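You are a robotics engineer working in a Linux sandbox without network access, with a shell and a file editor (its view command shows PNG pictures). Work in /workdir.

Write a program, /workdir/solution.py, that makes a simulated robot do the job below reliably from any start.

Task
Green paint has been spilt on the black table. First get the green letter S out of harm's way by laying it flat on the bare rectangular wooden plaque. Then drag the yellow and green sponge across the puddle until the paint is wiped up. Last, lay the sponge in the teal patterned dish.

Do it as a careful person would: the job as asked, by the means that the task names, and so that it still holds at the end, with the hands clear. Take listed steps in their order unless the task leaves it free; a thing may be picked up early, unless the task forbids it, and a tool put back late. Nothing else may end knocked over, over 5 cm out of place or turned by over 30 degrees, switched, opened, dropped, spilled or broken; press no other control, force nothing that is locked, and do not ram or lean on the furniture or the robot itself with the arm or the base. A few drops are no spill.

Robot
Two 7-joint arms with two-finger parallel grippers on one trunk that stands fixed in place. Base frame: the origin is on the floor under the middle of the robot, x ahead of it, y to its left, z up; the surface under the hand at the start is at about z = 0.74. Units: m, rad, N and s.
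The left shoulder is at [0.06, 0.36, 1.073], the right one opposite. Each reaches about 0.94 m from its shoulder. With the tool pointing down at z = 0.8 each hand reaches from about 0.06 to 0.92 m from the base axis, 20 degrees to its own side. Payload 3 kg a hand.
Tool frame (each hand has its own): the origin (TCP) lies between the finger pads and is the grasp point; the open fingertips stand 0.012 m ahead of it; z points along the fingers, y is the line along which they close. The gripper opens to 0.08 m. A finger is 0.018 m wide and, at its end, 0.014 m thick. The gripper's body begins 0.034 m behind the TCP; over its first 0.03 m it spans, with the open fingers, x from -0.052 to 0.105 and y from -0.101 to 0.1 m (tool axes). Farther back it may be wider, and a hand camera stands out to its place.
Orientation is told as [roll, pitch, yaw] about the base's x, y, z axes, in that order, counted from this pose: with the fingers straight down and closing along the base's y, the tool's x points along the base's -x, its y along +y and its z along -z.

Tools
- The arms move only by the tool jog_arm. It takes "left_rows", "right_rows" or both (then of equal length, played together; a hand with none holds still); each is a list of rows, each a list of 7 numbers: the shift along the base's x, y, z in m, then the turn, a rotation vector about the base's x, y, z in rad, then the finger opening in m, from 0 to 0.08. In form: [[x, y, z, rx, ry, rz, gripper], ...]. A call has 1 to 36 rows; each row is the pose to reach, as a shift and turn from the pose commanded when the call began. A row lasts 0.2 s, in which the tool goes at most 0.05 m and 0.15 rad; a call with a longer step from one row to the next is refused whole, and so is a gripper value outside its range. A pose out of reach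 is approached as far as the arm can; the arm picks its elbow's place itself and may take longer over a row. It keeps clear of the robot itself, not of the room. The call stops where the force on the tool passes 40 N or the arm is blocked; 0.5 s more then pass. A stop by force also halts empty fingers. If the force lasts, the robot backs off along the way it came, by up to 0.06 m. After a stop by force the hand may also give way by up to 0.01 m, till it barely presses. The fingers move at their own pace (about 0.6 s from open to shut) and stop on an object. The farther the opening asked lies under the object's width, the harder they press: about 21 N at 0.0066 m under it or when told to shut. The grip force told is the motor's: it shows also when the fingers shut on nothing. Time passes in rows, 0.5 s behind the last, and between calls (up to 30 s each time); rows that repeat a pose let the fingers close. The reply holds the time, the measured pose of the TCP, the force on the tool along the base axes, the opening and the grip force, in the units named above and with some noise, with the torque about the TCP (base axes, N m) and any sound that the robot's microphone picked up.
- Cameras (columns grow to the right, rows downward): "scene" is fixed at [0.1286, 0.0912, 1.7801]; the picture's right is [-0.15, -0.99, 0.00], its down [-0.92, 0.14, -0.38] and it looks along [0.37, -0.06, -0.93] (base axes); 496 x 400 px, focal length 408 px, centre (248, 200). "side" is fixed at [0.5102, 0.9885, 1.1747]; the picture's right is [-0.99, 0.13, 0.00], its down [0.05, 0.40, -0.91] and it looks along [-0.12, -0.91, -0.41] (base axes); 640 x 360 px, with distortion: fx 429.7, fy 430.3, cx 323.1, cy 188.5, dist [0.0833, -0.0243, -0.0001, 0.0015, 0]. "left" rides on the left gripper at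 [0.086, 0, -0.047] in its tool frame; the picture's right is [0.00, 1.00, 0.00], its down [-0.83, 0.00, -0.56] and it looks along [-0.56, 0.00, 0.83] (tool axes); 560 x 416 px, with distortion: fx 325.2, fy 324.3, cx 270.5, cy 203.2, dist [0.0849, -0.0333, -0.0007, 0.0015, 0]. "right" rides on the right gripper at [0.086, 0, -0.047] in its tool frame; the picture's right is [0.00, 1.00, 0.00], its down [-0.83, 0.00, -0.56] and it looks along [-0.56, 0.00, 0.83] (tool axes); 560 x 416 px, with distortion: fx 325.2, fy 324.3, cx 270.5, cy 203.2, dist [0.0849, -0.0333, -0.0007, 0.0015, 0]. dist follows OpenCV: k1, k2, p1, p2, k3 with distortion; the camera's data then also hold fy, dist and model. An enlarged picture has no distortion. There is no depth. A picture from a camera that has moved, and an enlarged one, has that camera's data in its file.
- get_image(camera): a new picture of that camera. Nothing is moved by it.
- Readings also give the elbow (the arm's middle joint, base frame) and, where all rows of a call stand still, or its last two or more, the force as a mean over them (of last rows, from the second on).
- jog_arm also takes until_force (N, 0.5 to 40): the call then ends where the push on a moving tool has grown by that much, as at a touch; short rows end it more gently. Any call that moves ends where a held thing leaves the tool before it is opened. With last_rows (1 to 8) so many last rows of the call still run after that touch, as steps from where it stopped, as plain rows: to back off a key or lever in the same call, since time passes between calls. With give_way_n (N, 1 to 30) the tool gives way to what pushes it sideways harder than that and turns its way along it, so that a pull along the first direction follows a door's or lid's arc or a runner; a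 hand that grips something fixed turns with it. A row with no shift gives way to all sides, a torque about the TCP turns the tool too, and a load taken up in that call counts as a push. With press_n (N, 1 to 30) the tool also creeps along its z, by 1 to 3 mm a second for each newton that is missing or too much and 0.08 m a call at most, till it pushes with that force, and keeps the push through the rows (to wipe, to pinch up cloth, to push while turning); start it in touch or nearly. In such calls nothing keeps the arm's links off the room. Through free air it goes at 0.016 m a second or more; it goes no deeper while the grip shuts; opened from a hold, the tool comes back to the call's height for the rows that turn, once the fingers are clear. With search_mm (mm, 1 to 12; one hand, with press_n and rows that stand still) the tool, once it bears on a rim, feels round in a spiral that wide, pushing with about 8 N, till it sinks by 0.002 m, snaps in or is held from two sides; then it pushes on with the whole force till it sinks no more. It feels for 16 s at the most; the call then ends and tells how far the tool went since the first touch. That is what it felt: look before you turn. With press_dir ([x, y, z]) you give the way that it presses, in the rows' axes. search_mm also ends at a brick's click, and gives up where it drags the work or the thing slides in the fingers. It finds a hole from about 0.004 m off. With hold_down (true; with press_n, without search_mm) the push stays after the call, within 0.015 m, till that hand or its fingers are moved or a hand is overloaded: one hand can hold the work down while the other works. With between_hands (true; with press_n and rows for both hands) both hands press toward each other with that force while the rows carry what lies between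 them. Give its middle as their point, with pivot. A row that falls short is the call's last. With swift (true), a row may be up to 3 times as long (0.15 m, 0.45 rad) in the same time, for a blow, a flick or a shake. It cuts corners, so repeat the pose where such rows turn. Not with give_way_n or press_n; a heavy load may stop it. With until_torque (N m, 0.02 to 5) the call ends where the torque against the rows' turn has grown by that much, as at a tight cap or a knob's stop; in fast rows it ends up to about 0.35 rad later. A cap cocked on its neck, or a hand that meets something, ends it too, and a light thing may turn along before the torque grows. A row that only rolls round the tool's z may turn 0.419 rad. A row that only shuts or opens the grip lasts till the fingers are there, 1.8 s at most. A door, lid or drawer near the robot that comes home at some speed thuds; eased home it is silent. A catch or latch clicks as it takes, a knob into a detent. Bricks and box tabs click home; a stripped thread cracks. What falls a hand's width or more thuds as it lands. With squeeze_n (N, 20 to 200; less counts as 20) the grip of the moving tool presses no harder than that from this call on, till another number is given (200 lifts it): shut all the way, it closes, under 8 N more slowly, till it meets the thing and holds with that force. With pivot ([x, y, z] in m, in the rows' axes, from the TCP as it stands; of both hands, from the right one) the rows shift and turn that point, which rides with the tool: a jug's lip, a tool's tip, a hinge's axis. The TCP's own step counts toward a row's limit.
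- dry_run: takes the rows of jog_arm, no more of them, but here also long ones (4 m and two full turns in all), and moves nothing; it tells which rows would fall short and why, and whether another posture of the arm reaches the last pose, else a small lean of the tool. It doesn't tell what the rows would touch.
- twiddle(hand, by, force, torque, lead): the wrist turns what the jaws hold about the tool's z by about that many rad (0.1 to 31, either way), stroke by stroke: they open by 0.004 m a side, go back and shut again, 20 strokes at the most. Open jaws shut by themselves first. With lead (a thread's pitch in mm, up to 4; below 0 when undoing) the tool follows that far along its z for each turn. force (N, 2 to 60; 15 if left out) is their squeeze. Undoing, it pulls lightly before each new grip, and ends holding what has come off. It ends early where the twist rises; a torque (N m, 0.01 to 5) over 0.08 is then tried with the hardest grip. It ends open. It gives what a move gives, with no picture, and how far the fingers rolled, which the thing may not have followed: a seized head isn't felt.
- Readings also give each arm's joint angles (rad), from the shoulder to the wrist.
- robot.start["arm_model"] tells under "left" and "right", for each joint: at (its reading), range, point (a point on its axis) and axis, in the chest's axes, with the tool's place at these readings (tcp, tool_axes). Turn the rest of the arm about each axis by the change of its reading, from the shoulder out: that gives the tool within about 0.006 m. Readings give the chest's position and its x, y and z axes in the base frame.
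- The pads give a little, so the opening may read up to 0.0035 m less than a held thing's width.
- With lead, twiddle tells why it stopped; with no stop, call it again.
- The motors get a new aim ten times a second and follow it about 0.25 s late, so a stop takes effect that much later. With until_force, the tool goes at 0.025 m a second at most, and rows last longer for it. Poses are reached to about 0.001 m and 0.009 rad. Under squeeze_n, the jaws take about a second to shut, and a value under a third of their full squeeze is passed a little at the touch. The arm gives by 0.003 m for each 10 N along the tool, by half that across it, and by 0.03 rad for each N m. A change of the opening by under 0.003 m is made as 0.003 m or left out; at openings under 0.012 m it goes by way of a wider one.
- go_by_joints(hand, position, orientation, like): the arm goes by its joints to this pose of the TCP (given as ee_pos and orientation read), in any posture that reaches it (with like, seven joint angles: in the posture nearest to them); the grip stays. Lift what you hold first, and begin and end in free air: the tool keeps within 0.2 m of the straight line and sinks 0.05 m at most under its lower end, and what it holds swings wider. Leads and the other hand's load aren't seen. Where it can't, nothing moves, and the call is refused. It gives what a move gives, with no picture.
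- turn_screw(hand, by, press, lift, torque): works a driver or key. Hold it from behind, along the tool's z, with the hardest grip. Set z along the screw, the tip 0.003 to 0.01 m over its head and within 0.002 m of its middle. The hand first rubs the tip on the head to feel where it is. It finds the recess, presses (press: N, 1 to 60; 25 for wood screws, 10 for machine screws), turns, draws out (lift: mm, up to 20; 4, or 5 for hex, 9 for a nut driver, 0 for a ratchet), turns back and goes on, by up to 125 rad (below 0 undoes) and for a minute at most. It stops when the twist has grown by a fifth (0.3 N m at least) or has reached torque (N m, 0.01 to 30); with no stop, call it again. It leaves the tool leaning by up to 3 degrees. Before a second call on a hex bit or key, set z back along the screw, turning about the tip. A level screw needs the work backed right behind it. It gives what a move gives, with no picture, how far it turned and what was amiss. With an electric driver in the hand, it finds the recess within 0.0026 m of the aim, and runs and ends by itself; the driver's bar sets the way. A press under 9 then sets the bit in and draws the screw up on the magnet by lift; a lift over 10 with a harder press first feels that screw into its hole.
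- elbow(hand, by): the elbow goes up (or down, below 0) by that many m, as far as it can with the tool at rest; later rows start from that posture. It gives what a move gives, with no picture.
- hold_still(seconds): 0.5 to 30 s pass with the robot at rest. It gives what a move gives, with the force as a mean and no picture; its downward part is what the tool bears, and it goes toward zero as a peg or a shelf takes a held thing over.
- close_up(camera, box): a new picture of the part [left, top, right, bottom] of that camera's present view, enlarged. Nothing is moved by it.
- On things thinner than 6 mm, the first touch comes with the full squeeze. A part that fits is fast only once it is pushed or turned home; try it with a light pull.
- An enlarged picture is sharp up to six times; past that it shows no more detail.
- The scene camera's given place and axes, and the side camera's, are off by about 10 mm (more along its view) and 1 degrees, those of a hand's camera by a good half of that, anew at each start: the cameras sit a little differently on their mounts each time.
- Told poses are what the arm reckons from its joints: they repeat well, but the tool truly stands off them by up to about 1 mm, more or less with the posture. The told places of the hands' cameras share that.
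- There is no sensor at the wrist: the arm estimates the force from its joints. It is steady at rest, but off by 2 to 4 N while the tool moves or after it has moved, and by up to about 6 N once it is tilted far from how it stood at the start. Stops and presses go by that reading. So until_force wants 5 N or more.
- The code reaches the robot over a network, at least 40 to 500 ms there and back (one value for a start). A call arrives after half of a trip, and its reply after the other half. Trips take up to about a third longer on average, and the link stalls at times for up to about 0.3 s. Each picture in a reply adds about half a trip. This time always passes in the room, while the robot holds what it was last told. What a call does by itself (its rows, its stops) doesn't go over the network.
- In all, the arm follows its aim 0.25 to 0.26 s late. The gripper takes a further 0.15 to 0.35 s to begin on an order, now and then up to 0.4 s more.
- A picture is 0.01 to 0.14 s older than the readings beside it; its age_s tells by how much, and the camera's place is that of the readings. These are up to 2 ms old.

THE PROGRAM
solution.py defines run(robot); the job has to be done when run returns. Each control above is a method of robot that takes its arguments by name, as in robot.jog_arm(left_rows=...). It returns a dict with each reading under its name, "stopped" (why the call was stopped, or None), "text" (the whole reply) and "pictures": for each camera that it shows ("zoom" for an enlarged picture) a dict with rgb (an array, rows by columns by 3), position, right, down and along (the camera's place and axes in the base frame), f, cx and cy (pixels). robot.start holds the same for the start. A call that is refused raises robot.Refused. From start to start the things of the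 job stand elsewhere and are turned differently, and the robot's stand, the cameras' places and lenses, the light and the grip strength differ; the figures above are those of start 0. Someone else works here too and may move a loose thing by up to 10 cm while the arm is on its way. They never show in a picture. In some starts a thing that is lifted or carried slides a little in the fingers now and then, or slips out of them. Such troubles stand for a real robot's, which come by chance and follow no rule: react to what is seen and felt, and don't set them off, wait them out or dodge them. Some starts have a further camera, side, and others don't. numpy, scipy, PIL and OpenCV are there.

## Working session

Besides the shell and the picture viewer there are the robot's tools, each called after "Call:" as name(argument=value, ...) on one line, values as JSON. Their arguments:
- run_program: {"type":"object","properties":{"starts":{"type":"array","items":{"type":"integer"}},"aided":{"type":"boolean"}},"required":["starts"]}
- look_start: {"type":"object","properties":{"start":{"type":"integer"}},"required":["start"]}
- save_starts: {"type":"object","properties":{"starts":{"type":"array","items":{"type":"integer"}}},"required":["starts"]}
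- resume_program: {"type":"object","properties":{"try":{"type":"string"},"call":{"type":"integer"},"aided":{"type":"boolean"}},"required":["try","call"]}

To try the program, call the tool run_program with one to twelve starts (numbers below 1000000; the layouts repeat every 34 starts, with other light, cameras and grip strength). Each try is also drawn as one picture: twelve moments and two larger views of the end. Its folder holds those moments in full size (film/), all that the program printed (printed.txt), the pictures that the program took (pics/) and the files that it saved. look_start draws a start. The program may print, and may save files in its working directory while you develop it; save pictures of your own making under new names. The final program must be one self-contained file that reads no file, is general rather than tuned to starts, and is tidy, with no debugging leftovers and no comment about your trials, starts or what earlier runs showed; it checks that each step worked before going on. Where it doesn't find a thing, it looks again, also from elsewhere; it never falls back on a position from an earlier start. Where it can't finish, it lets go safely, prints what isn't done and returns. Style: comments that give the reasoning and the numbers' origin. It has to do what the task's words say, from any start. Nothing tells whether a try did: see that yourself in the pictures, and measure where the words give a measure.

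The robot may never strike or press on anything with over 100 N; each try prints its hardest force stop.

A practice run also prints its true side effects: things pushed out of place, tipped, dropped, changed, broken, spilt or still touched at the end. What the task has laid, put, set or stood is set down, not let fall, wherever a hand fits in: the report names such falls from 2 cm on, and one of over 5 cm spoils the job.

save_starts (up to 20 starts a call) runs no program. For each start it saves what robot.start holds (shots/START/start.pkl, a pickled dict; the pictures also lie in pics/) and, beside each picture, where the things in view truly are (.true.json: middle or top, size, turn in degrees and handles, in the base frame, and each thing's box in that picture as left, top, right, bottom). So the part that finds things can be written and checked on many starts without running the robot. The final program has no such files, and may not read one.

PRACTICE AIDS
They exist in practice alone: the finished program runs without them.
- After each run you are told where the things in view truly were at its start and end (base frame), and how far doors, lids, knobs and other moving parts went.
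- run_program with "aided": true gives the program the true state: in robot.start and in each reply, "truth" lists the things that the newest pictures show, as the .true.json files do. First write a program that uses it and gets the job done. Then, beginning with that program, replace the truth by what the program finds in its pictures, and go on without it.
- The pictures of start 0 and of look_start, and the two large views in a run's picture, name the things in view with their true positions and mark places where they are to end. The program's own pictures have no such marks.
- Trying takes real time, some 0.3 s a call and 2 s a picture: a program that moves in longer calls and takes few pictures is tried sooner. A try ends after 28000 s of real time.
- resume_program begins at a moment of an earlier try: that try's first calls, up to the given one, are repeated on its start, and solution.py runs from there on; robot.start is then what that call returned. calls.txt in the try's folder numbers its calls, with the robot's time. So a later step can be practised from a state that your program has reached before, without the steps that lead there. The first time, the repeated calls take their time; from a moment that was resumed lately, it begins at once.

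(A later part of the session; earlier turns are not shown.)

```bash
cd /workdir; cat dev/p1_vision.py
```

```text
"""Lay the letter S on the plaque, wipe up the paint, lay the sponge in the dish.

The left hand moves the letter and afterwards serves as an eye over the
puddle; the right hand works the sponge. Things are found by colour and
outline, and measured by fitting that outline to the edges in the pictures.
Lengths are in m and angles in rad, in the base frame unless said otherwise.
"""
from collections import namedtuple

import cv2
import numpy as np
from scipy.ndimage import maximum_filter1d
from scipy.optimize import least_squares
from scipy.spatial import cKDTree
from scipy.spatial.transform import Rotation

TABLE = 0.74                                # height of the table top
WORK_AREA = ((0.20, -0.72), (0.95, 0.66))   # corners of what the hands can reach of it


# ---------------------------------------------------------------- geometry

def about_z(angle):
    return Rotation.from_rotvec([0.0, 0.0, angle])


def wrap(angle, period=2 * np.pi):
    """The angle brought into -period/2 .. period/2."""
    return (angle + period / 2) % period - period / 2


def ramp(value, zero, one):
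    """A soft threshold: 0 at `zero`, 1 at `one`, in either order."""
    return np.clip((value - zero) / (one - zero), 0.0, 1.0)


def at_height(xy, z):
    xy = np.asarray(xy, float)[..., :2]
    return np.concatenate([xy, np.full(xy.shape[:-1] + (1,), z)], axis=-1)


class Pose(namedtuple("Pose", "place turn")):
    """A frame: of a thing (origin in the middle of its underside), or of a
    hand (the TCP, turned from the fingers-down pose as the readings are)."""

    @staticmethod
    def flat(xy, z, yaw):
        return Pose(at_height(xy, z), about_z(yaw))

    @property
    def yaw(self):
        x_axis = self.turn.apply([1.0, 0.0, 0.0])
        return np.arctan2(x_axis[1], x_axis[0])

    @property
    def tilt(self):
        return np.arccos(np.clip(self.turn.as_matrix()[2, 2], -1.0, 1.0))

    def to_base(self, points):
        return np.asarray(points) @ self.turn.as_matrix().T + self.place

    def from_base(self, points):
        return (np.asarray(points) - self.place) @ self.turn.as_matrix()

    def then(self, inner):
        """The frame `inner`, which is given in this frame, in the base frame."""
        return Pose(self.to_base(inner.place), self.turn * inner.turn)

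    def inverse(self):
        return Pose(self.from_base(np.zeros(3)), self.turn.inv())

    def raised(self, by):
        return Pose(self.place + [0.0, 0.0, by], self.turn)

    def at(self, z):
        return Pose(at_height(self.place, z), self.turn)

    def distance(self, other):
        """The shift between two poses, or what their turn makes 0.07 out if that is more."""
        return max(np.linalg.norm(self.place - other.place), 0.07 * (self.turn * other.turn.inv()).magnitude())


def grid(low, high, step):
    """Points of a regular grid; the first index runs along x, the second along y."""
    axes = [np.arange(a, b, step) for a, b in zip(low, high)]
    return np.stack(np.meshgrid(*axes, indexing="ij"), axis=-1)


# ------------------------------------------------------------------ things

def rounded_rectangle(length, width, radius):
    corners = []
    for k, (sx, sy) in enumerate([(1, 1), (-1, 1), (-1, -1), (1, -1)]):
        arc = (k + np.linspace(0, 1, 6)) * np.pi / 2
        middle = [sx * (length / 2 - radius), sy * (width / 2 - radius)]
        corners.append(middle + radius * np.stack([np.cos(arc), np.sin(arc)], axis=1))
    return np.concatenate(corners)


class Thing:
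    """An upright prism: its outline (anticlockwise, long side along x), its
    height, and `colour`, which rates each pixel of a View from 0 to 1."""

    def __init__(self, name, outline, height, colour, body=None, walls=True, bevel=0.0, perches=()):
        self.name, self.outline, self.height, self.colour = name, outline, height, colour
        self.bevel = bevel           # how far its top edge is set in
        self.perches = perches       # heights over the table at which it may come to lie
        self.body = body or colour   # what counts as the thing right at its edge
        self.walls = walls           # whether its walls show from above
        closed = np.vstack([outline, outline[:1]])
        run = np.r_[0, np.cumsum(np.linalg.norm(np.diff(closed, axis=0), axis=1))]
        stations = np.linspace(0, run[-1], 140, endpoint=False)
        self.rim = np.stack([np.interp(stations, run, closed[:, k]) for k in (0, 1)], axis=1)
        along = np.roll(self.rim, -1, axis=0) - np.roll(self.rim, 1, axis=0)
        self.along = at_height(along / np.linalg.norm(along, axis=1, keepdims=True), 0.0)
        self.outward = np.cross(self.along, [0.0, 0.0, 1.0])


# Colours are told by a View's `green` and `warm`. Measured under many lights
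# they are about: table (0, 0), letter (0.28, -0.11), plaque (0.03, 0.55),
# sponge top (0.45, -0.08) and foam (0.3, 0.8), dish (0.17, -0.45), paint
# (0.17, 0.1), crate (0.09, -0.03). The ramps lie in the gaps between these.

def mint(v):
    return ramp(v.green, 0.11, 0.19) * ramp(v.warm, 0.08, 0.0) * ramp(v.warm, -0.42, -0.3)


def wood(v):
    return ramp(v.warm, 0.2, 0.36) * ramp(v.green, 0.2, 0.13) * ramp(v.green, -0.12, -0.06)


def sponge_colours(v):
    scourer = ramp(v.green, 0.18, 0.34) * ramp(v.green + 0.6 * v.warm, 0.24, 0.32)
    foam = ramp(v.green, 0.1, 0.18) * ramp(v.warm, 0.3, 0.5)
    return np.maximum(scourer, foam)


def whole_sponge(v):
    """Takes in its shaded wall, by closing gaps, and scourer paled by glare, except
    by the dish, whose walls have that colour where they mirror the sponge."""
    pale = ramp(v.green, 0.08, 0.22) * ramp(v.bright / v.dark, 2.4, 1.8) * ramp(v.warm, -0.4, -0.25)
    rating = np.maximum(v.rated(sponge_colours), pale * (1 - cv2.dilate(v.rated(glaze), v.square(0.06))))
    return cv2.morphologyEx(rating, cv2.MORPH_CLOSE, v.square(0.008))


def glaze(v):
    """The dish is teal with white lines, so teal is smeared over the lines."""
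    teal = ramp(v.warm, -0.3, -0.55) * ramp(v.green, 0.05, 0.12) * ramp(v.bright / v.dark, 1.0, 1.4)
    return ramp(cv2.GaussianBlur(teal, (0, 0), 0.004 * v.pixels_per_m), 0.1, 0.35)


def glaze_or_rim(v):
    return np.maximum(ramp(v.bright / v.dark, 1.3, 3.0), ramp(v.warm, -0.3, -0.55) * ramp(v.green, 0.05, 0.12))


def paint(v):
    return (ramp(v.green, 0.05, 0.10) * ramp(v.green, 0.32, 0.24)
            * ramp(v.warm, -0.02, 0.03) * ramp(v.warm, 0.35, 0.25))


def deep_paint(v):
    """Paint as it stands in the puddle; a thin film of it is as dull as the crate."""
    return v.rated(paint) * ramp(v.green, 0.10, 0.14) * ramp(v.warm, 0.02, 0.06)


# The letter's outline in mm, traced from a picture taken from straight above.
S_OUTLINE = 0.001 * np.array([
    (71.8, 15.7), (68.6, 28.1), (64.4, 37.3), (60.0, 43.5), (53.6, 49.1), (46.6, 52.9), (31.8, 54.9),
    (21.4, 53.7), (11.8, 50.5), (-0.8, 42.9), (-8.8, 32.9), (-12.0, 24.1), (-15.0, 0.7), (-17.6, -5.9),
    (-20.2, -9.1), (-25.2, -11.5), (-30.6, -11.3), (-36.0, -8.9), (-39.4, -5.1), (-41.2, -0.3),
    (-41.8, 4.5), (-40.6, 12.1), (-36.6, 17.3), (-31.2, 21.1), (-28.4, 26.7), (-28.2, 42.1),
    (-29.4, 56.7), (-38.2, 55.7), (-48.4, 52.9), (-55.8, 48.7), (-62.0, 42.9), (-66.6, 36.7),
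    (-69.6, 29.7), (-72.2, 8.1), (-72.6, -8.5), (-71.2, -21.1), (-66.6, -34.5), (-59.2, -45.3),
    (-53.2, -49.3), (-46.6, -51.7), (-37.6, -52.9), (-28.4, -52.5), (-19.0, -50.7), (-10.4, -47.3),
    (-2.2, -41.3), (3.4, -32.9), (6.2, -23.9), (8.4, -1.9), (10.4, 3.7), (13.6, 7.9), (18.2, 10.9),
    (24.8, 12.1), (30.8, 10.9), (34.6, 7.5), (37.4, 2.1), (38.0, -3.9), (35.8, -11.3), (32.0, -15.9),
    (25.0, -22.3), (22.8, -28.3), (22.4, -37.9), (24.6, -55.1), (35.8, -56.7), (46.2, -53.9),
    (56.2, -46.7), (62.4, -37.9), (67.4, -25.9), (71.2, -10.9), (72.6, 2.9)])

DISH_FLOOR = 0.005   # over the table; the flat of it measures 0.175 x 0.069

PLAQUE = Thing("plaque", rounded_rectangle(0.169, 0.1095, 0.018), 0.018, wood, bevel=0.0012)
DISH = Thing("dish", rounded_rectangle(0.215, 0.109, 0.022), 0.020, glaze, glaze_or_rim, walls=False)
# If they slip, these two may also land on another letter or on the dish's rim.
LETTER = Thing("letter S", S_OUTLINE, 0.0295, mint, perches=(PLAQUE.height, 0.031))
SPONGE = Thing("sponge", rounded_rectangle(0.093, 0.0635, 0.009), 0.033, sponge_colours, whole_sponge,
               perches=(DISH_FLOOR, DISH.height))


# ---------------------------------------------------------------- pictures

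def table_grey(picture):
    """The colour of the dark, dull pixels, which are table and floor. It gives
    the white balance, and the level that brightness is judged against."""
    rgb = cv2.GaussianBlur(picture["rgb"].astype(np.float32), (0, 0), 0.8)
    high, low = rgb.max(axis=2), rgb.min(axis=2)
    greenish = rgb[..., 1] - rgb.mean(axis=2) > 0.07 * (high + 12)
    dull = (high < np.percentile(high, 60)) & (high - low < 0.35 * high + 3) & ~greenish
    return np.median(rgb[dull], axis=0) + 1 if dull.any() else np.full(3, 50, np.float32)


class View:
    """One picture with its camera. `mount` is the correction of the camera's
    told pose (turn, then shift, in its own axes), shared by all its pictures."""

    def __init__(self, picture, mount, grey=None):
        self.picture, self.mount = picture, mount
        rgb = cv2.GaussianBlur(picture["rgb"].astype(np.float32), (0, 0), 0.8)
        grey = table_grey(picture) if grey is None else grey
        red, green, blue = cv2.split(rgb * (grey.mean() / grey))
        self.dark = max(float(grey.mean()), 30.0)
        self.bright = (red + green + blue) / 3
        # The 12 grey levels keep the grain of dark pixels from passing as colour.
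        self.green = (green - (red + blue) / 2) / (self.bright + 12)
        self.warm = (red - blue) / (self.bright + 12)
        self.pixels_per_m = picture["f"] * -picture["along"][2] / (picture["position"][2] - TABLE)
        self.usable = np.ones(rgb.shape[:2], np.float32)   # 0 where the view is blocked
        self._rated = {}

    def rated(self, colour):
        if colour not in self._rated:
            self._rated[colour] = colour(self).astype(np.float32)
        return self._rated[colour]

    def square(self, side):
        """A square of pixels that spans about so much of the table."""
        return np.ones((int(side * self.pixels_per_m) | 1,) * 2, np.uint8)

    def project(self, points, mount=None):
        """Pixels of base points; NaN behind the camera and far beside its view."""
        p = self.picture
        mount = self.mount if mount is None else mount
        local = (points - p["position"]) @ np.array([p["right"], p["down"], p["along"]]).T
        local = (local - mount[3:]) @ Rotation.from_rotvec(mount[:3]).as_matrix()
        depth = np.where(local[..., 2] > 0.01, local[..., 2], np.nan)
        x, y = local[..., 0] / depth, local[..., 1] / depth
        k1, k2, p1, p2, k3 = p.get("dist", np.zeros(5))
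        r2 = np.minimum(x * x + y * y, 1.5)   # the lens polynomial holds within the picture only
        gain = 1 + k1 * r2 + k2 * r2 ** 2 + k3 * r2 ** 3
        x, y = (x * gain + 2 * p1 * x * y + p2 * (r2 + 2 * x * x),
                y * gain + 2 * p2 * x * y + p1 * (r2 + 2 * y * y))
        return np.stack([p["f"] * x + p["cx"], p.get("fy", p["f"]) * y + p["cy"]], axis=-1)

    @staticmethod
    def sample(image, pixels):
        """The image at a 2-D array of pixels; 0 outside it."""
        pixels = np.clip(np.nan_to_num(pixels, nan=-9.0), -9, 9999).astype(np.float32)
        return cv2.remap(image, pixels[..., 0], pixels[..., 1], cv2.INTER_LINEAR)

    def silhouette(self, thing, pose):
        """1 where the thing at this pose covers the picture."""
        mask = np.zeros(self.usable.shape, np.uint8)
        top, foot = (self.project(pose.to_base(at_height(thing.outline, z))) for z in (thing.height, 0.0))
        faces = [top]
        if thing.walls:
            faces += list(np.stack([top, np.roll(top, 1, 0), np.roll(foot, 1, 0), foot], axis=1))
        for face in faces:
            if np.isfinite(face).all():
                cv2.fillPoly(mask, [np.round(face * 16).astype(np.int32)], 1, shift=4)
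        return mask.astype(np.float32)

    def block(self, mask, margin=5):
        self.usable[cv2.dilate(mask.astype(np.uint8), np.ones((2 * margin + 1,) * 2, np.uint8)) > 0] = 0


def top_view(views, colour, points):
    """The mean rating of a grid of points in the views, and how many views show each."""
    total, count = np.zeros((2,) + points.shape[:2], np.float32)
    for view in views:
        pixels = view.project(points)
        seen = view.sample(view.usable, pixels) > 0.99
        total += seen * view.sample(view.rated(colour), pixels)
        count += seen
    return total / np.maximum(count, 1), count


def search(thing, views, base=TABLE, area=WORK_AREA):
    """Rough poses of a thing that lies flat on `base`, the likeliest first.

    Its outline is slid and turned over a top view. It scores for its colour
    inside and for other colours in a band around; unseen parts count nothing."""
    step, half = 0.003, 44   # a template 0.27 m across holds the largest thing
    points = at_height(grid(*area, step), base + thing.height)
    rating, count = top_view(views, thing.colour, points)
    evidence = np.where(count > 0, rating - 0.5, 0).astype(np.float32)
    yaws = np.radians(np.arange(0, 360 if thing is LETTER else 180, 7.5))
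    scores = []
    for yaw in yaws:
        corners = about_z(yaw).apply(at_height(thing.outline, 0.0))[:, 1::-1] / step + half
        inside = np.zeros((2 * half + 1,) * 2, np.uint8)
        cv2.fillPoly(inside, [np.round(corners * 16).astype(np.int32)], 1, shift=4)
        band = cv2.dilate(inside, cv2.getStructuringElement(cv2.MORPH_ELLIPSE, (11, 11))) - inside
        template = (inside / inside.sum() - band / band.sum()).astype(np.float32)
        scores.append(cv2.filter2D(evidence, -1, template, borderType=cv2.BORDER_CONSTANT))
    best, best_yaw = np.max(scores, axis=0), np.argmax(scores, axis=0)
    poses = []
    while best.max() > 0.2 and len(poses) < 3:
        i, j = np.unravel_index(best.argmax(), best.shape)
        poses.append(Pose.flat(points[i, j], base, yaws[best_yaw[i, j]]))
        best[np.linalg.norm(points - points[i, j], axis=-1) < 0.04] = 0
    return poses


# Points of a thing's outline (own frame), the pixels where the picture has
# its edge, the edge's normals, and how many points should have shown an edge.
Edges = namedtuple("Edges", "view points pixels normals expected")


def find_edges(thing, pose, view, reach):
    """Look for the thing's silhouette within `reach` of where the pose puts it."""
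    eye = pose.from_base(view.picture["position"])
    top = at_height(thing.rim, thing.height) - thing.bevel * thing.outward
    # Where a wall faces the camera, the silhouette runs along its foot.
    foot = thing.walls & (np.sum((eye - top) * thing.outward, axis=1) > 0)
    points = np.where(foot[:, None], at_height(thing.rim, 0.0), top)
    pixels = view.project(pose.to_base(points))
    along = view.project(pose.to_base(points + 0.001 * thing.along)) - pixels
    normals = along[:, ::-1] * [-1, 1] / np.linalg.norm(along, axis=1, keepdims=True)
    distance = np.linalg.norm(eye - [0.0, 0.0, thing.height])
    span = int(reach * view.picture["f"] / distance) + 4
    offsets = np.arange(-span, span + 1.0)
    lines = pixels[:, None] + offsets[None, :, None] * normals[:, None]
    usable = view.sample(view.usable, lines) > 0.99
    behind_itself = foot & (view.sample(view.silhouette(thing, pose), lines)[:, span + 3] > 0.1)
    expected = usable[:, span - 3:span + 4].all(axis=1) & ~behind_itself

    # An edge is where the thing's colour ends. Along the top the brightness
    # counts too, since a shaded wall of the same colour may lie beyond.
    body, bright = view.sample(view.rated(thing.body), lines), view.sample(view.bright, lines)
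    if thing is LETTER:
        lit = body * bright
        body = np.where(foot[:, None], body, lit / (np.percentile(lit[expected].max(axis=1), 70) + 1)
                        if expected.any() else body)
    drop = (body[:, :-4] - body[:, 4:]) * usable[:, :-4] * usable[:, 4:]
    rows = np.arange(len(points))
    peak = np.argmax(drop * (1 - 0.4 * (offsets[2:-2] / span) ** 2), axis=1)
    good = expected & (drop[rows, peak] > 0.3)
    # The colour rating is no linear measure, so the exact place is taken as
    # the centre of the change in the picture's own colours around there.
    rgb = view.sample(view.picture["rgb"], lines).astype(np.float32)
    change = np.sum(np.diff(rgb, axis=1) ** 2, axis=2)
    change *= np.abs(offsets[:-1] + 0.5 - offsets[peak + 2][:, None]) < 2.6
    shift = np.sum(change * (offsets[:-1] + 0.5), axis=1) / (change.sum(axis=1) + 1e-6)
    return Edges(view, points[good], (pixels + shift[:, None] * normals)[good], normals[good], expected.sum())


def misses(edges, pose, mount=None):
    """How many pixels the outline at this pose lies off each edge that was found."""
    pixels = edges.view.project(pose.to_base(edges.points), mount)
    return np.nan_to_num(np.sum((pixels - edges.pixels) * edges.normals, axis=1), nan=50.0)


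def adjust(pose, all_edges, free=False, mount=None):
    """The pose that fits the edges best: slid and turned on its base or, if
    `free`, also lifted and tipped. With `mount` the camera's mount is fitted
    along with it. Returns both."""
    def moved(q):
        return Pose(pose.place + q[:3] * [1, 1, free], Rotation.from_rotvec(q[3:6] * [free, free, 1]) * pose.turn)

    def residuals(q):
        own = None if mount is None else q[6:]
        # Weak pulls settle what the edges leave open: toward the given pose,
        # and toward the told mount (good to about 0.01 rad and 0.006 m).
        pulls = [q[:3] / 0.004, q[3:6] / 0.08] + ([] if own is None else [own[:3] / 0.006, own[3:] / 0.004])
        return np.concatenate([misses(e, moved(q), own) for e in all_edges] + pulls)

    start = np.r_[np.zeros(6), [] if mount is None else mount]
    q = least_squares(residuals, start, loss="soft_l1", x_scale=0.01, max_nfev=15).x
    return moved(q), (None if mount is None else q[6:])


# A measured pose. `support` is the share of the edges in view that were found
# where they belong, `extent` the share of the whole outline that these make.
Fit = namedtuple("Fit", "pose support extent")


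def judge(thing, pose, views):
    found = expected = 0
    for view in views:
        edges = find_edges(thing, pose, view, 0.003)
        found += np.sum(np.abs(misses(edges, pose)) < 1.0 + 0.001 * view.pixels_per_m)
        expected += edges.expected
    return Fit(pose, found / max(expected, 1), found / len(thing.rim))


def fit(thing, pose, views, free=False, reaches=(0.012, 0.007, 0.004, 0.002)):
    for reach in reaches:
        pose, _ = adjust(pose, [find_edges(thing, pose, view, reach) for view in views], free)
    return judge(thing, pose, views)


def merit(found):
    return found.support * min(found.extent, 0.5)


def around(place, half):
    return place[:2] - half, place[:2] + half


def half_turned(pose):
    return Pose(pose.place, pose.turn * about_z(np.pi))


def lies_alike(one, other, shift):
    """Whether two poses of a thing agree, a half turn aside."""
    return min(one.distance(other), half_turned(one).distance(other)) < shift


def detect(thing, views, area=WORK_AREA, base=TABLE, free=False):
    """The best fit of the thing in the views, or None."""
    guesses = search(thing, views, base, area)
    if thing is LETTER:   # an S turned half round looks almost the same
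        guesses += [half_turned(guess) for guess in guesses[:1]]
    reaches = (0.016, 0.012, 0.012, 0.007, 0.007, 0.004, 0.002) if free else (0.012, 0.007, 0.004, 0.002)
    return max((fit(thing, guess, views, free, reaches) for guess in guesses), key=merit, default=None)


def detect_anyhow(thing, views, area):
    """As detect, for a thing that may lie on top of something, or aslant."""
    bases = TABLE + np.array((0.0,) + thing.perches)
    found = max(filter(None, (detect(thing, views, area, base) for base in bases)), key=merit, default=None)
    if thing.perches and (found is None or found.support < 0.7):
        for aslant in filter(None, (detect(thing, views, area, base, free=True) for base in bases)):
            # It has to rest on something. And three more unknowns always
            # fit a little better, so they have to earn their place.
            lowest = aslant.pose.to_base(at_height(thing.outline, 0.0))[:, 2].min()
            if (TABLE - 0.005 < lowest < bases.max() + 0.005 and aslant.pose.tilt < 0.6
                    and aslant.support > (found.support + 0.1 if found else 0.0)):
                found = aslant
    return found


def calibrate(thing, pose, views):
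    """Fit the thing's pose and the camera's mount together. Seen from different
    sides, an error of the mount shifts the thing different ways, which shows it."""
    mount, results = views[0].mount, []
    for guess in (pose, half_turned(pose)):
        mount[:] = 0
        singles = [fit(thing, guess, [view], reaches=(0.02, 0.012, 0.007, 0.004)).pose for view in views]
        edges = [find_edges(thing, single, view, 0.003) for single, view in zip(singles, views)]
        for reach in (0.004, 0.002, 0.002):
            guess, mount[:] = adjust(guess, edges, mount=mount)
            edges = [find_edges(thing, guess, view, reach) for view in views]
        results.append((judge(thing, guess, views), mount.copy()))
    found, mount[:] = max(results, key=lambda result: result[0].support)
    return found
```

```bash
cd /workdir; cat dev/p2_maps.py dev/p3_hand.py
```

```text
# -------------------------------------------------------------------- maps

CELL = 0.002   # grid step of the maps


def table_around(middle, half):
    return at_height(grid(middle[:2] - half, middle[:2] + half, CELL), TABLE)


def standing_points(views, middle):
    """Points of whatever stands on the table, from three views taken at one height.

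    Laid onto the table's plane, the views differ by a mere shift, which grows
    with the height of what is seen. For each spot the shift is sought at which
    all three show the same pattern. Mirror images in the glossy top, and the
    floor, come out below the table and are dropped."""
    feet = table_around(middle, 0.45)
    eyes = [np.asarray(view.picture["position"], float) for view in views]
    drop = eyes[0][2] - TABLE

    def mean(image):
        return cv2.blur(image, (7, 7))

    def shifted(image, by):
        matrix = np.float32([[1, 0, -by[1] / CELL], [0, 1, -by[0] / CELL]])
        return cv2.warpAffine(image, matrix, image.shape[::-1])

    layers = []   # of each view: its greys, their local mean, and 1 / their local spread
    for view in views:
        pixels = view.project(feet)
        grey = view.sample(cv2.GaussianBlur(np.log(view.bright + 12), (0, 0), 0.6), pixels)
        spread = np.sqrt(np.maximum(mean(grey * grey) - mean(grey) ** 2, 1e-6))
        # Grain and the table's own mottling have a spread of under 0.05.
        telling = (mean(view.sample(view.usable, pixels)) > 0.999) & (spread > 0.05)
        layers.append((grey, mean(grey), telling / spread))

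    clouds = []
    for own, (grey, level, gain) in enumerate(layers):
        best, best_nearness = np.zeros((2,) + grey.shape, np.float32)
        # Nearness is 1 on the table; it runs from deep under it to 0.22 over it.
        for nearness in np.arange(0.4, drop / (drop - 0.22), 0.012):
            likeness = np.ones_like(grey)
            for other in {0, 1, 2} - {own}:
                grey2, level2, gain2 = (shifted(layer, (eyes[other] - eyes[own]) * (1 - nearness))
                                        for layer in layers[other])
                likeness = np.minimum(likeness, (mean(grey * grey2) - level * level2) * gain * gain2)
            best_nearness[likeness > best] = nearness
            best = np.maximum(best, likeness)
        matched = best > 0.85
        points = eyes[own] + (feet[matched] - eyes[own]) / best_nearness[matched, None]
        clouds.append(points[points[:, 2] > TABLE + 0.012])

    # Chance matches are not found from every view, and lie in small scattered groups.
    points = clouds[0]
    for cloud in clouds[1:]:
        points = points[cKDTree(cloud).query(points)[0] < 0.004]
    points = np.unique(np.round(points / 0.003), axis=0) * 0.003
    return points[cKDTree(points).query_ball_point(points, 0.012, return_length=True) >= 16]


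# The gripper as boxes that are open at the top, in the hand's frame: middle
# along x, half sizes along x and y, and the underside's height over the TCP.
# They are the bar that the fingers run on, its hub, and the camera's bracket.
BODY = [(0.0, 0.036, 0.102, 0.034), (0.0, 0.055, 0.055, 0.034), (-0.055, 0.055, 0.045, 0.034)]


def gap(points, pose, boxes, sweep=0.0):
    """How far the nearest point is from the boxes at this pose (below 0: inside),
    if they also move by `sweep` each way along their y."""
    local, nearest = pose.from_base(points), 1.0
    for middle, half_x, half_y, underside in boxes:
        out = np.stack([np.abs(local[:, 0] - middle) - half_x, np.abs(local[:, 1]) - half_y - sweep,
                        underside - local[:, 2]])
        distance = np.linalg.norm(np.maximum(out, 0), axis=0) + np.minimum(out.max(axis=0), 0)
        nearest = distance.min(initial=nearest)
    return nearest


def painted(views, cells, colour):
    """The cells that look like paint in at least two views, or in the only one.
    A lamp's reflection hides paint, and a thing's mimics it, from one side only."""
    votes = sum(top_view([view], colour, cells)[0] > 0.5 for view in views)
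    return (votes >= min(2, len(views))).astype(np.uint8)


def puddle_in(views, cells):
    """The points of the patch with the most deep paint, or None. Its convex
    hull is taken, to fill in what glare hides."""
    patches = cv2.morphologyEx(painted(views, cells, paint), cv2.MORPH_OPEN, np.ones((3, 3), np.uint8))
    labels = cv2.connectedComponents(patches)[1]
    depth = np.bincount(labels.ravel(), (patches * painted(views, cells, deep_paint)).ravel())
    if depth.max() * CELL ** 2 < 0.02 ** 2:
        return None
    hull = cv2.convexHull(cv2.findNonZero((labels == depth.argmax()).astype(np.uint8)))
    return cells[cv2.fillConvexPoly(np.zeros_like(patches), hull, 1) > 0]


def crumbs_in(views, cells):
    """Points of the small pale things that are too low to show in `standing_points`.
    Unlike glints, they keep their place on the table from view to view."""
    def speck(v):
        pale = ramp(v.bright / v.dark, 2.0, 3.0) * ramp(v.green, 0.09, 0.05)
        return cv2.morphologyEx(pale, cv2.MORPH_TOPHAT, v.square(0.015))

    rating, count = top_view(views, speck, cells + [0.0, 0.0, 0.002])
    return at_height(cells[(rating > 0.8) & (count >= 2)], TABLE + 0.004)


# ------------------------------------------------------------------- hands

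class Setback(Exception):
    """Something did not go as planned; the step is looked at anew and retried."""


TRAVEL = TABLE + 0.23   # TCP height at which an empty hand clears the crate (0.18 high)
# From the arm's model:
ARM = (0.22, 0.719)     # from shoulder to wrist, with the elbow fully bent and straight
WRIST = (0.088, 0.207)  # from the TCP to the wrist, across and along the tool
TWIST = 2.5             # how much of the last joint's 2.86 each way is used


class Hand:
    """One arm with its gripper and camera."""

    def __init__(self, robot, side):
        self.robot, self.side = robot, side
        self.sign = 1 if side == "left" else -1
        self.shoulder = np.add(robot.start["chest position"], robot.start["arm_model"][side]["point"][0])
        self.reading = robot.start
        self.aim = self.pose        # the commanded pose, which rows are counted from
        self.opening = 0.08         # the commanded opening
        self.mount = np.zeros(6)
        self.calibrated = False
        self.greys = []             # the table's grey in the pictures so far
        self.load = None            # the thing in the fingers,
        self.grip = None            # the hand's pose in that thing's frame,
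        self.taken_at = None        # and its pose when it took the thing

    @property
    def pose(self):
        return Pose(np.array(self.reading[self.side + "_ee_pos"], float),
                    Rotation.from_euler("xyz", self.reading[self.side + "_orientation"]))

    @property
    def width(self):
        return self.reading[self.side + "_gripper_width"]

    @property
    def holding(self):
        """The grip force also shows when the fingers are shut on nothing."""
        return self.reading[self.side + "_gripper_force"] > 3 and self.width > 0.012

    def bearing(self, place):
        x, y, _ = place - self.shoulder
        return np.arctan2(y, x)

    def twist(self, pose):
        """The last joint's angle from the middle of its range, which lies at a
        yaw 45 degrees inward of the arm's bearing."""
        return wrap(pose.yaw - self.bearing(pose.place) + self.sign * np.pi / 4)

    def line(self, start, goal, step):
        """Poses along a straight move that turns the way the wrist is free to."""
        yaws = [self.bearing(p.place) - self.sign * np.pi / 4 + self.twist(p) for p in (start, goal)]
        leans = [(about_z(-p.yaw) * p.turn).as_rotvec() for p in (start, goal)]
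        turn = abs(yaws[1] - yaws[0]) + np.linalg.norm(leans[1] - leans[0])
        # At 0.085 rad a row, the 36 rows of a call stay under half a turn.
        count = int(max(np.linalg.norm(goal.place - start.place) / step, turn / 0.085)) + 1
        return [Pose(start.place + s * (goal.place - start.place),
                     about_z(yaws[0] + s * (yaws[1] - yaws[0]))
                     * Rotation.from_rotvec(leans[0] + s * (leans[1] - leans[0])))
                for s in np.arange(1, count + 1) / count]

    def follow(self, poses, **options):
        """Go through the poses. Returns why the robot stopped short, or None."""
        patience = 20
        while poses:
            part, poses = poses[:36], poses[36:]
            rows = [np.r_[p.place - self.aim.place, (p.turn * self.aim.turn.inv()).as_rotvec(), self.opening].tolist()
                    for p in part]
            self.reading = self.robot.jog_arm(**{self.side + "_rows": rows}, **options)
            # After a stop or a press the commanded pose isn't known, and the
            # measured one stands in for it. The next free move sets that right.
            stopped = self.reading["stopped"]
            exact = not stopped and self.pose.distance(part[-1]) < 0.0016
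            self.aim = part[-1] if exact else self.pose
            if self.load and not self.holding:
                name, self.load = self.load.name, None
                raise Setback(f"the {name} slipped out of the fingers")
            if stopped and "left the tool" in stopped and patience:
                # The grip says otherwise: the thing has only shifted or squashed. Go on from here.
                patience -= 1
                poses = part[np.argmin([p.distance(self.aim) for p in part]):] + poses
            elif stopped:
                return stopped
        return None

    def move(self, *goals, step=0.04, **options):
        """Go through free air to each of the goals in turn."""
        starts = (self.aim,) + goals
        poses = [p for start, goal in zip(starts, goals) for p in self.line(start, goal, step)]
        stopped = self.follow(poses, **options)
        if stopped or self.pose.distance(goals[-1]) > 0.008:
            raise Setback(f"the {self.side} hand fell short of its goal: {stopped or 'out of reach'}")

    def travel(self, goal):
        """Take the empty hand to the goal over the top of everything."""
        height = max(TRAVEL, goal.place[2])
        self.move(self.aim.at(max(TRAVEL, self.aim.place[2])), goal.at(height), goal)

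    def park(self):
        """Off to its own side, where the arm is out of the scene camera's way."""
        self.travel(Pose.flat([0.45, 0.6 * self.sign], TABLE + 0.31, 0.0))

    def set_fingers(self, opening):
        self.opening = float(opening)
        self.follow([self.aim] * 3)

    def feel(self, goal, force=6):
        """Go slowly toward the goal. Returns how far short of it a touch ended that."""
        self.follow(self.line(self.aim, goal, 0.003), until_force=force)
        return np.linalg.norm(self.pose.place - goal.place)

    def look(self):
        """A picture in which the fingers and the load are marked as blocking the view."""
        picture = self.robot.get_image(camera=self.side)["pictures"][self.side]
        if not self.load:
            self.greys.append(table_grey(picture))
        # Past a load too little of the table shows to judge the light by.
        view = View(picture, self.mount, np.median(self.greys, axis=0) if self.load else self.greys[-1])
        rows, columns = np.indices(view.usable.shape)
        # The fingertips are 0.092 from the lens and come up to 0.33 focal lengths under its centre.
        low = rows > picture["cy"] + 0.28 * picture["f"]
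        view.usable[low & (np.abs(columns - picture["cx"]) > (self.width / 2 - 0.012) / 0.092 * picture["f"])] = 0
        if self.load:
            coloured = (view.green > 0.12) & (view.warm > -0.3)
            coloured = cv2.morphologyEx(coloured.astype(np.uint8), cv2.MORPH_OPEN, np.ones((11, 11), np.uint8))
            view.block(np.maximum.accumulate(coloured | low, axis=0))
        return view

    def vantage(self, place, height, turn):
        """A pose from which the camera has the place in the middle of its free
        view, 29 degrees off the vertical; `turn` is counted from the arm's bearing.
        A place close to the shoulder is looked at from the opposite side."""
        back = 0.55 * (height + 0.047 - place[2] - 0.02) - 0.086   # the lens is 0.086 back and 0.047 up
        over = Pose.flat(place, height, self.bearing(place) + turn)
        poses = [Pose(p.to_base([-back, 0.0, 0.0]), p.turn) for p in (over, half_turned(over))]
        best = min(poses, key=lambda p: p.distance(self.within_reach(p, 0.015)) + (abs(self.twist(p)) > TWIST))
        return self.within_reach(best, 0.015)

    def reaches(self, pose):
        """With its elbow swung aside the arm gets as near as 0.265 to the shoulder's axis."""
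        x, y, z = pose.from_base(self.shoulder)
        return (np.hypot(np.hypot(x, y) - WRIST[0], z - WRIST[1]) < ARM[1] - 0.005
                and np.hypot(x, y) > 0.265 and abs(self.twist(pose)) < TWIST)

    def within_reach(self, pose, spare):
        """An upright pose, moved to or from the shoulder till the arm has so much to spare."""
        x, y, z = pose.place - self.shoulder
        limits = [WRIST[0] + np.sqrt(max(length ** 2 - (z + WRIST[1]) ** 2, 0.0))
                  for length in (ARM[0] + spare, ARM[1] - spare)]
        radius = np.hypot(x, y)
        return Pose(pose.place + (np.clip(radius, *limits) / radius - 1) * np.array([x, y, 0.0]), pose.turn)
```

```bash
cd /workdir; cat dev/p4_job.py
```

```text
# --------------------------------------------------------------------- job

# How a thing is held. grip: the hand's pose in its frame. wide, shut, loose:
# the openings to go down with, to hold it, and to let it go. ease: the rise
# between touching down and letting go. carry: the least TCP height for
# carrying. box: the room that it takes, given as in BODY.
Hold = namedtuple("Hold", "grip wide shut loose ease carry box")

HOLDS = {
    # The letter is wider than the gripper opens, so a finger goes into each of
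    # its two bays (3 mm to spare) and they pinch the 0.028 spine between. It is
    # carried just over the things that stand round it, of which a tub is 0.054 high.
    LETTER: Hold(Pose(np.array([-0.003, 0.0, 0.022]), about_z(np.radians(-104))),
                 0.0355, 0.0, 0.033, 0.0, TABLE + 0.085, (0.0, 0.07, 0.08, -0.022)),
    # The sponge is pinched across its width with about 7 N, which leaves its
    # face flat, and so high that the fingertips stay clear of table and dish.
    # Eased up by 3 mm they are over the dish's rim, and can't wedge in it as they open.
    SPONGE: Hold(Pose(np.array([0.0, 0.0, 0.026]), about_z(0.0)),
                 0.076, 0.038, 0.068, 0.003, TABLE + 0.06, (0.0, 0.047, 0.034, -0.026)),
}

TRIES = 10      # at each step; enough for a few mishaps and several rounds of wiping
FEW = 6         # so many cells of paint are a drop or two, or the camera's grain
SWATH = 0.037   # half the width that a stroke is counted on to clean; the sponge's is 0.046


class Job:
    def __init__(self, robot):
        self.robot = robot
        self.left, self.right = Hand(robot, "left"), Hand(robot, "right")
        self.scene = None
        self.known = {}                     # the pose at which each thing was last seen
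        self.laid = set()                   # the things that were set down by hand, and not dropped
        self.obstacles = np.empty((0, 3))   # points of what stands on the table
        self.crumbs = np.empty((0, 3))      # and of the specks that lie round the puddle
        self.dish_mapped = False            # whether what stands round the dish is among them
        self.blocked = []                   # hand poses at which a descent met something
        self.puddle = None                  # the middle of the spill
        self.to_wipe = None                 # points of paint that the sponge has yet to pass over

    # ---- finding things

    def overview(self):
        for hand in (self.left, self.right):
            hand.park()
        self.scene = View(self.robot.get_image(camera="scene")["pictures"]["scene"], np.zeros(6))
        return [self.scene]

    def look_around(self, hand, pose, step):
        """Views all round, from turning the hand on the spot."""
        views, middle = [], pose.yaw - hand.twist(pose)
        for twist in np.arange(-2.4, 2.41, step) * (1 if hand.twist(pose) < 0 else -1):
            turned = Pose(pose.place, about_z(middle + twist))
            if hand.load:
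                self.carry(hand, turned, pose.place[2])
            else:
                hand.travel(turned)
            views.append(hand.look())
        return views

    def outlooks(self, hand, fresh=False):
        """Sets of views to look for something in, the cheapest first."""
        if self.scene and not fresh:
            yield [self.scene]
        yield self.overview()
        for y in (0.0, 0.35 * hand.sign):
            yield self.look_around(hand, Pose.flat([0.55, y], TABLE + 0.33, 0.0), 1.2)

    def find(self, hand, thing):
        """Measure the thing's pose with the empty hand, wherever it lies now."""
        def guesses():
            if thing in self.known:
                yield self.known[thing].place
            for views in self.outlooks(hand, fresh=thing in self.known):
                found = detect(thing, views)
                if found:
                    yield found.pose.place

        for place in guesses():
            found = self.measure(hand, thing, place)
            if found and found.support > 0.4 and np.linalg.norm((found.pose.place - place)[:2]) > 0.04:
                found = self.measure(hand, thing, found.pose.place)   # the first view was not aimed at it
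            if found and found.support > 0.6 and found.extent > 0.4:
                hand.calibrated = True
                self.known[thing] = found.pose
                return found.pose
        raise Setback(f"the {thing.name} was not found")

    def measure(self, hand, thing, place):
        """Fit the thing to views from two sides; from three, to calibrate the camera."""
        lowest = TABLE + (0.28 if thing is DISH else 0.16)   # from where it just fills the view
        sides = [(0.10, 0.4), (0.05, -0.5), (0.0, -1.4)] if not hand.calibrated else [(0.08, 0.2), (0.03, -1.2)]
        area, views = around(place, 0.25), []
        for rise, turn in sides:
            hand.travel(hand.vantage(at_height(place, TABLE), lowest + rise, turn * hand.sign))
            views.append(hand.look())
            if thing is PLAQUE and LETTER in self.known:
                views[-1].block(views[-1].silhouette(LETTER, self.known[LETTER]), 3)
            found = detect(thing, views[-1:], area)
            if found is None:
                return None
            place = found.pose.place
        if hand.calibrated:
            return detect_anyhow(thing, views, around(place, 0.14))
        return calibrate(thing, found.pose, views)

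    def still_there(self, hand, thing, support, shift):
        """Whether the hand sees so large a share of the thing's edges, within
        this shift of where it was last seen."""
        found = fit(thing, self.known[thing], [hand.look()], reaches=(0.006, 0.003, 0.002))
        return found.support > support and lies_alike(found.pose, self.known[thing], shift)

    def survey(self, hand, centre, afresh=False):
        """Add what stands under and ahead of the hand at this pose to the map, or start a new one."""
        centre, views = hand.within_reach(centre, 0.04), []
        for offset in ([0.03, 0.0, 0.0], [-0.03, 0.05, 0.0], [-0.03, -0.05, 0.0]):
            hand.travel(Pose(centre.to_base(offset), centre.turn))
            views.append(hand.look())
            views[-1].block(views[-1].rated(sponge_colours) > 0.5, 6)   # the sponge won't stay
        points = standing_points(views, centre.to_base([0.15, 0.0, 0.0]))
        self.obstacles = points if afresh else np.vstack([self.obstacles, points])

    # ---- moving things

    def roomiest(self, hand, poses, costs):
        """Of the hand's poses, the one that best combines room round the gripper
        (15 mm is plenty) with a low cost, which is given in m of room."""
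        def worth(option):
            pose, cost = option
            tried = any(pose.distance(other) < 0.012 for other in self.blocked)
            return min(gap(self.obstacles, pose, BODY), 0.015) - cost - 0.02 * tried

        options = [(pose, cost) for pose, cost in zip(poses, costs) if hand.reaches(pose)]
        if not options:
            raise Setback(f"the {hand.side} hand does not reach there")
        return max(options, key=worth)[0]

    def reach_round(self, hand, thing, grip, opening):
        """Bring the fingers down to this pose in the thing's frame, or to the
        same turned half round. Returns the one that was taken."""
        pose, grips = self.known[thing], [grip, half_turned(grip)]
        goals = [pose.then(option) for option in grips]
        goal = self.roomiest(hand, goals, [0.001 * abs(hand.twist(option)) for option in goals])
        grip, hand.opening = grips[goal is goals[1]], opening
        # Two looks on the way down: someone may just be moving the thing.
        for rise, go in ((0.06, hand.travel), (0.033, hand.move)):
            go(pose.then(grip.raised(rise)))
            if not self.still_there(hand, thing, 0.35, 0.005):
                raise Setback(f"the {thing.name} has moved")
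        # The force reading drifts, so only a touch that is felt twice counts.
        if hand.feel(goal, 8) > 0.003 and hand.feel(goal, 8) > 0.005:
            self.blocked.append(goal)
            raise Setback(f"the fingers met something on their way round the {thing.name}")
        return grip

    def pick(self, hand, thing):
        hold = HOLDS[thing]
        grip = self.reach_round(hand, thing, hold.grip, hold.wide)
        hand.set_fingers(hold.shut)
        if not hand.holding:
            raise Setback(f"the fingers closed without the {thing.name}")
        hand.load, hand.grip, hand.taken_at = thing, grip, self.known[thing].then(grip)
        self.laid.discard(thing)
        hand.move(hand.aim.at(max(hold.carry, hand.aim.place[2] + 0.03)), step=0.015)

    def can_pick(self, hand, thing):
        """The map has things up to 0.008 too high."""
        pose = self.known[thing].then(HOLDS[thing].grip)
        return any(hand.reaches(p) and gap(self.obstacles, p, BODY) > -0.009 for p in (pose, half_turned(pose)))

    def draw_letter_near(self, hand):
        """Slide the letter 0.05 toward the robot, with one finger hooked into its
        nearer bay. That, and a lean of 10 degrees, give the hand 0.08 more reach."""
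        if self.known[LETTER].place[0] < 0.55:   # any nearer, and it would come to the table's edge
            raise Setback("there is no room to take hold of the letter")
        hold, opening = HOLDS[LETTER], 0.055   # the other finger then clears the letter's end
        side = np.sign(self.known[LETTER].then(hold.grip).from_base(hand.shoulder)[1])
        # A finger's middle lies 0.007 beyond the opening. It goes 0.011 deep.
        bay = hold.grip.then(Pose(np.array([0.0, side * (hold.wide / 2 + 0.007), 0.002]),
                                  Rotation.from_rotvec([-side * np.radians(10), 0.0, 0.0])))
        self.reach_round(hand, LETTER, Pose(bay.to_base([0.0, side * (opening / 2 + 0.007), 0.006]), bay.turn), opening)
        hand.feel(Pose(hand.aim.place - [0.055, 0.0, 0.0], hand.aim.turn), 10)
        hand.move(hand.aim.raised(0.04), step=0.008)

    def carry(self, hand, goal, lowest=TABLE):
        """Bring the load over the goal, as low as the map allows: should it
        slip, it then has not far to fall."""
        hold, heights = HOLDS[hand.load], []
        path = [hand.aim] + hand.line(hand.aim, goal, 0.02)
        for pose in path:
            heights.append(max(lowest, hold.carry))
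            while heights[-1] < TRAVEL and gap(self.obstacles, pose.at(heights[-1]), BODY + [hold.box]) < 0.008:
                heights[-1] += 0.01
        # The arm cuts corners, so it rises two steps early and sinks two steps late.
        hand.move(*map(Pose.at, path, maximum_filter1d(heights, 5)), step=0.025)

    def touch_down(self, hand, goal):
        """Lower the load till it bears. It may have slid 0.02 down in the fingers, or 0.01 up."""
        floor = goal.raised(-0.012)
        short = hand.feel(floor)
        if short > 0.016:   # higher than expected, so maybe just drift of the force reading
            short = hand.feel(floor)
        if short > 0.032:
            self.blocked.append(goal)
            raise Setback(f"something is in the way of the {hand.load.name}")
        if short < 0.0015:
            raise Setback(f"there is nothing under the {hand.load.name}")

    @staticmethod
    def release(hand):
        hold, hand.load = HOLDS[hand.load], None
        hand.move(hand.aim.raised(hold.ease))
        hand.set_fingers(max(hold.loose, hand.width + 0.005))
        hand.move(hand.aim.raised(0.04), step=0.008)
        hand.set_fingers(0.08)

    def place_on(self, hand, support):
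        """The hand's pose that lays its load along the support. In the dish the
        sponge can lie off the middle and a little askew, to make room for the gripper."""
        if support is PLAQUE:
            lies = [(Pose.flat([0.0, 0.0], PLAQUE.height, 0.0), 0.0)]
        else:
            lies = [(Pose.flat([x, 0.0], DISH_FLOOR, yaw), 0.1 * abs(x) + 0.025 * abs(yaw))
                    for x in np.linspace(-0.042, 0.042, 13) for yaw in np.linspace(-0.24, 0.24, 7)]
        lies += [(half_turned(lie), cost) for lie, cost in lies]
        poses = [self.known[support].then(lie).then(hand.grip) for lie, _ in lies]
        return self.roomiest(hand, poses, [cost + 0.0005 * abs(hand.twist(pose))
                                           for pose, (_, cost) in zip(poses, lies)])

    def lay(self, hand, support):
        """Lay the load on the support, after seeing that this is still in its place."""
        thing, goal = hand.load, self.place_on(hand, support)
        # The load leaves the camera a mere strip of view. From this far along the
        # hand's x off its middle, the strip shows the support's sides and an end.
        peek = 0.0 if support is PLAQUE else -0.04
        over = Pose(self.known[support].place + goal.turn.apply([peek, 0.0, 0.0]), goal.turn)
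        self.carry(hand, hand.within_reach(over.at(HOLDS[thing].carry), 0.0))
        if not self.still_there(hand, support, 0.65, 0.008):
            views = self.look_around(hand, hand.within_reach(goal.at(TABLE + 0.11), 0.0), 0.48)
            found = detect(support, views, around(goal.place, 0.3))
            if found is None or found.support < 0.4:
                raise Setback(f"the {support.name} is no longer in view")
            if not lies_alike(found.pose, self.known[support], 0.006):
                self.known[support] = found.pose
                raise Setback(f"the {support.name} has moved")
        self.carry(hand, goal)
        self.touch_down(hand, goal)
        self.known[thing] = hand.pose.then(hand.grip.inverse())
        self.release(hand)
        self.laid.add(thing)

    def fetch(self, hand, thing):
        if not hand.load:
            self.find(hand, thing)
            self.pick(hand, thing)

    # ---- wiping

    def paint_views(self, place):
        """The left hand's views of a place from three sides."""
        views = []
        for turn in (0.7, -0.1, -0.9):
            self.left.travel(self.left.vantage(place, TABLE + 0.27, turn))
            views.append(self.left.look())
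        return views

    def find_puddle(self):
        """Measure the puddle, and map what stands round it."""
        for views in self.outlooks(self.left):
            rough = puddle_in(views, at_height(grid(*WORK_AREA, CELL), TABLE))
            if rough is None:
                continue
            place = rough.mean(axis=0)
            close_views = self.paint_views(place)
            points = puddle_in(close_views, table_around(place, 0.16))
            if points is not None:
                middle = points.mean(axis=0)
                self.survey(self.left, self.left.vantage(middle, TABLE + 0.32, 0.0), afresh=True)
                self.left.park()
                # Glints on the wet paint pass for things that stand or lie there.
                wet = cKDTree(points[:, :2])
                self.obstacles, self.crumbs = (found[wet.query(found[:, :2])[0] > 0.004] for found in
                                               (self.obstacles, crumbs_in(close_views, table_around(middle, 0.25))))
                self.puddle, self.to_wipe = middle, points
                return
        raise Setback("the puddle was not found")

    def paint_left(self):
        """Points of the paint that is still on the table."""
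        away = self.known[DISH].place - self.puddle
        self.carry(self.right, Pose(self.puddle + 0.25 * away / np.linalg.norm(away), self.right.aim.turn))
        views = self.paint_views(self.puddle)
        self.left.park()
        for view in views:   # the other letters have patterns of much the same green
            standing = np.zeros(view.usable.shape, np.uint8)
            for pixel in np.clip(np.nan_to_num(view.project(self.obstacles), nan=-99), -99, 9999):
                cv2.circle(standing, (int(pixel[0]), int(pixel[1])), 4, 1, -1)
            view.block(cv2.morphologyEx(standing, cv2.MORPH_CLOSE, view.square(0.06)), 2)   # the map has holes
        cells = table_around(self.puddle, 0.17)
        return cells[(painted(views, cells, paint) > 0) & (np.linalg.norm(cells - self.puddle, axis=-1) < 0.17)]

    def plan_stroke(self, points):
        """The stroke that passes over most of the points and touches nothing:
        its first and last pose and which points it covers, or None.

        It runs along the line that the fingers close on, so that a finger pushes
        the sponge, and if there is room, from dry table to dry table."""
        hand, hold, options = self.right, HOLDS[SPONGE], []
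        for yaw in np.radians(np.arange(0, 360, 15)):
            frame = Pose.flat(points.mean(axis=0), TABLE + hold.grip.place[2], yaw)
            across, along = frame.from_base(points)[:, :2].T
            for lane in np.arange(across.min() - SWATH, across.max() + SWATH, 0.005):
                covered = np.abs(across - lane) < SWATH
                if not covered.any():
                    continue
                gain = covered.sum() * (1 - 3 * abs(across[covered].mean() - lane) - np.ptp(along[covered]))
                # The sponge reaches 0.032 ahead of the TCP; a shorter lead is a poorer stroke.
                for lead, worth in ((0.04, 1.0), (0.02, 0.4), (0.0, 0.2)):
                    ends = [frame.to_base([lane, y, 0.0])
                            for y in (along[covered].min() - lead, along[covered].max() + lead)]
                    options.append((gain * worth - 0.01 * abs(hand.twist(frame)), ends, frame.turn, covered))
        options.sort(key=lambda option: -option[0])
        near = self.obstacles[np.linalg.norm(self.obstacles - self.puddle, axis=1) < 0.4]
        # Crumbs are left where they lie, unless the paint can't be got at otherwise.
        for avoided in (np.vstack([near, self.crumbs]), near):
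            for _, ends, turn, covered in options:
                # Paint is pushed away from the robot, since the table's edge is on its side.
                first, last = (Pose(end, turn) for end in sorted(ends, key=lambda end: end[0]))
                middle, sweep = Pose(np.mean(ends, axis=0), turn), np.linalg.norm(ends[1] - ends[0]) / 2
                if hand.reaches(first) and hand.reaches(last) and gap(avoided, middle, BODY + [hold.box], sweep) > 0.004:
                    return first, last, covered
        return None

    def stroke(self, first, last):
        """Drag the sponge there and back, pressed down with 6 N, at 0.03 m/s."""
        hand = self.right
        self.carry(hand, first)
        self.touch_down(hand, first)
        back = Pose(first.place + 0.04 * (last.place - first.place) / np.linalg.norm(last.place - first.place), first.turn)
        for goal in (last, back):
            stopped = hand.follow(hand.line(hand.aim, goal.at(hand.aim.place[2]), 0.006), press_n=6)
            if stopped:
                raise Setback(f"a stroke ended early: {stopped}")
        hand.move(hand.aim.at(HOLDS[SPONGE].carry), step=0.015)

    # ---- the three steps; each does what is due, and tells whether it has seen the result

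    def letter_on_plaque(self):
        hand = self.left
        if not hand.load:
            letter, plaque = self.find(hand, LETTER), self.find(hand, PLAQUE)
            x, y, z = plaque.from_base(letter.place)
            # The letter is as wide as the plaque, so it is to lie along it and in its middle.
            if (LETTER in self.laid and letter.tilt < 0.04 and abs(z - PLAQUE.height) < 0.004
                    and np.hypot(x, y) < 0.015 and abs(wrap(letter.yaw - plaque.yaw, np.pi)) < 0.25):
                hand.park()
                return True
            self.survey(hand, hand.vantage(letter.place, TABLE + 0.32, 0.0), afresh=True)
            if not self.can_pick(hand, LETTER):
                self.draw_letter_near(hand)
                return False
            self.pick(hand, LETTER)
        self.lay(hand, PLAQUE)
        return False

    def paint_wiped(self):
        hand = self.right
        if self.puddle is None:
            self.find_puddle()
        if not self.dish_mapped:
            self.find_dish()
        self.fetch(hand, SPONGE)
        while len(self.to_wipe) > FEW:
            plan = self.plan_stroke(self.to_wipe)
            if plan is None:
                break
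            first, last, covered = plan
            self.stroke(first, last)
            self.to_wipe = self.to_wipe[~covered]
        self.to_wipe = self.paint_left()
        print(f"paint left: {len(self.to_wipe) * CELL ** 2 * 1e4:.1f} cm2")
        return len(self.to_wipe) <= FEW

    def find_dish(self):
        hand = self.right
        place = self.find(hand, DISH).place
        # From this high the rim of a crate beside the dish is well in view.
        self.survey(hand, Pose.flat(place, TABLE + 0.43, hand.bearing(place)))
        self.dish_mapped = True

    def sponge_in_dish(self):
        hand = self.right
        if not hand.load:
            dish, sponge = self.find(hand, DISH), self.find(hand, SPONGE)
            x, y, z = dish.from_base(sponge.place)
            # So it lies on the dish's flat, and not propped on its rim.
            if SPONGE in self.laid and abs(x) < 0.055 and abs(y) < 0.015 and z < 0.014 and sponge.tilt < 0.2:
                hand.park()
                return True
            self.pick(hand, SPONGE)
        self.lay(hand, DISH)
        return False

    # ---- keeping at it

    def recover(self, hand):
        """Get the hand clear, straight up, from wherever a setback left it."""
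        if hand.load:
            hand.move(hand.aim.at(max(hand.aim.place[2], HOLDS[hand.load].carry)), step=0.015)
            return
        hand.follow(hand.line(hand.aim, hand.aim.at(max(hand.aim.place[2], TABLE + 0.1)), 0.015))
        hand.set_fingers(0.08)

    def persist(self, step):
        for _ in range(TRIES):
            try:
                for hand in (self.left, self.right):
                    if hand.aim.place[2] < TABLE + 0.1:
                        self.recover(hand)
                if step():
                    return True
            except (Setback, self.robot.Refused) as setback:
                print(setback)
        return False

    def withdraw(self):
        """Put back whatever is still held, and take the hands out of the way."""
        for hand in (self.left, self.right):
            if hand.load:
                self.carry(hand, hand.taken_at)
                self.touch_down(hand, hand.taken_at)
                self.release(hand)
            hand.park()
        return True


def run(robot):
    job = Job(robot)
    # No wiping starts while the letter is in harm's way; the sponge goes into its dish in any case.
    letter = job.persist(job.letter_on_plaque)
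    wiped = letter and job.persist(job.paint_wiped)
    sponge = letter and job.persist(job.sponge_in_dish)
    letter = letter and job.persist(job.letter_on_plaque)   # it has to be there still
    job.persist(job.withdraw)
    undone = [what for done, what in ((letter, "the letter S is not on the plaque"),
                                      (wiped, "the paint is not all wiped up"),
                                      (sponge, "the sponge is not in the dish")) if not done]
    print("Not done: " + "; ".join(undone) if undone else "Done.")
```

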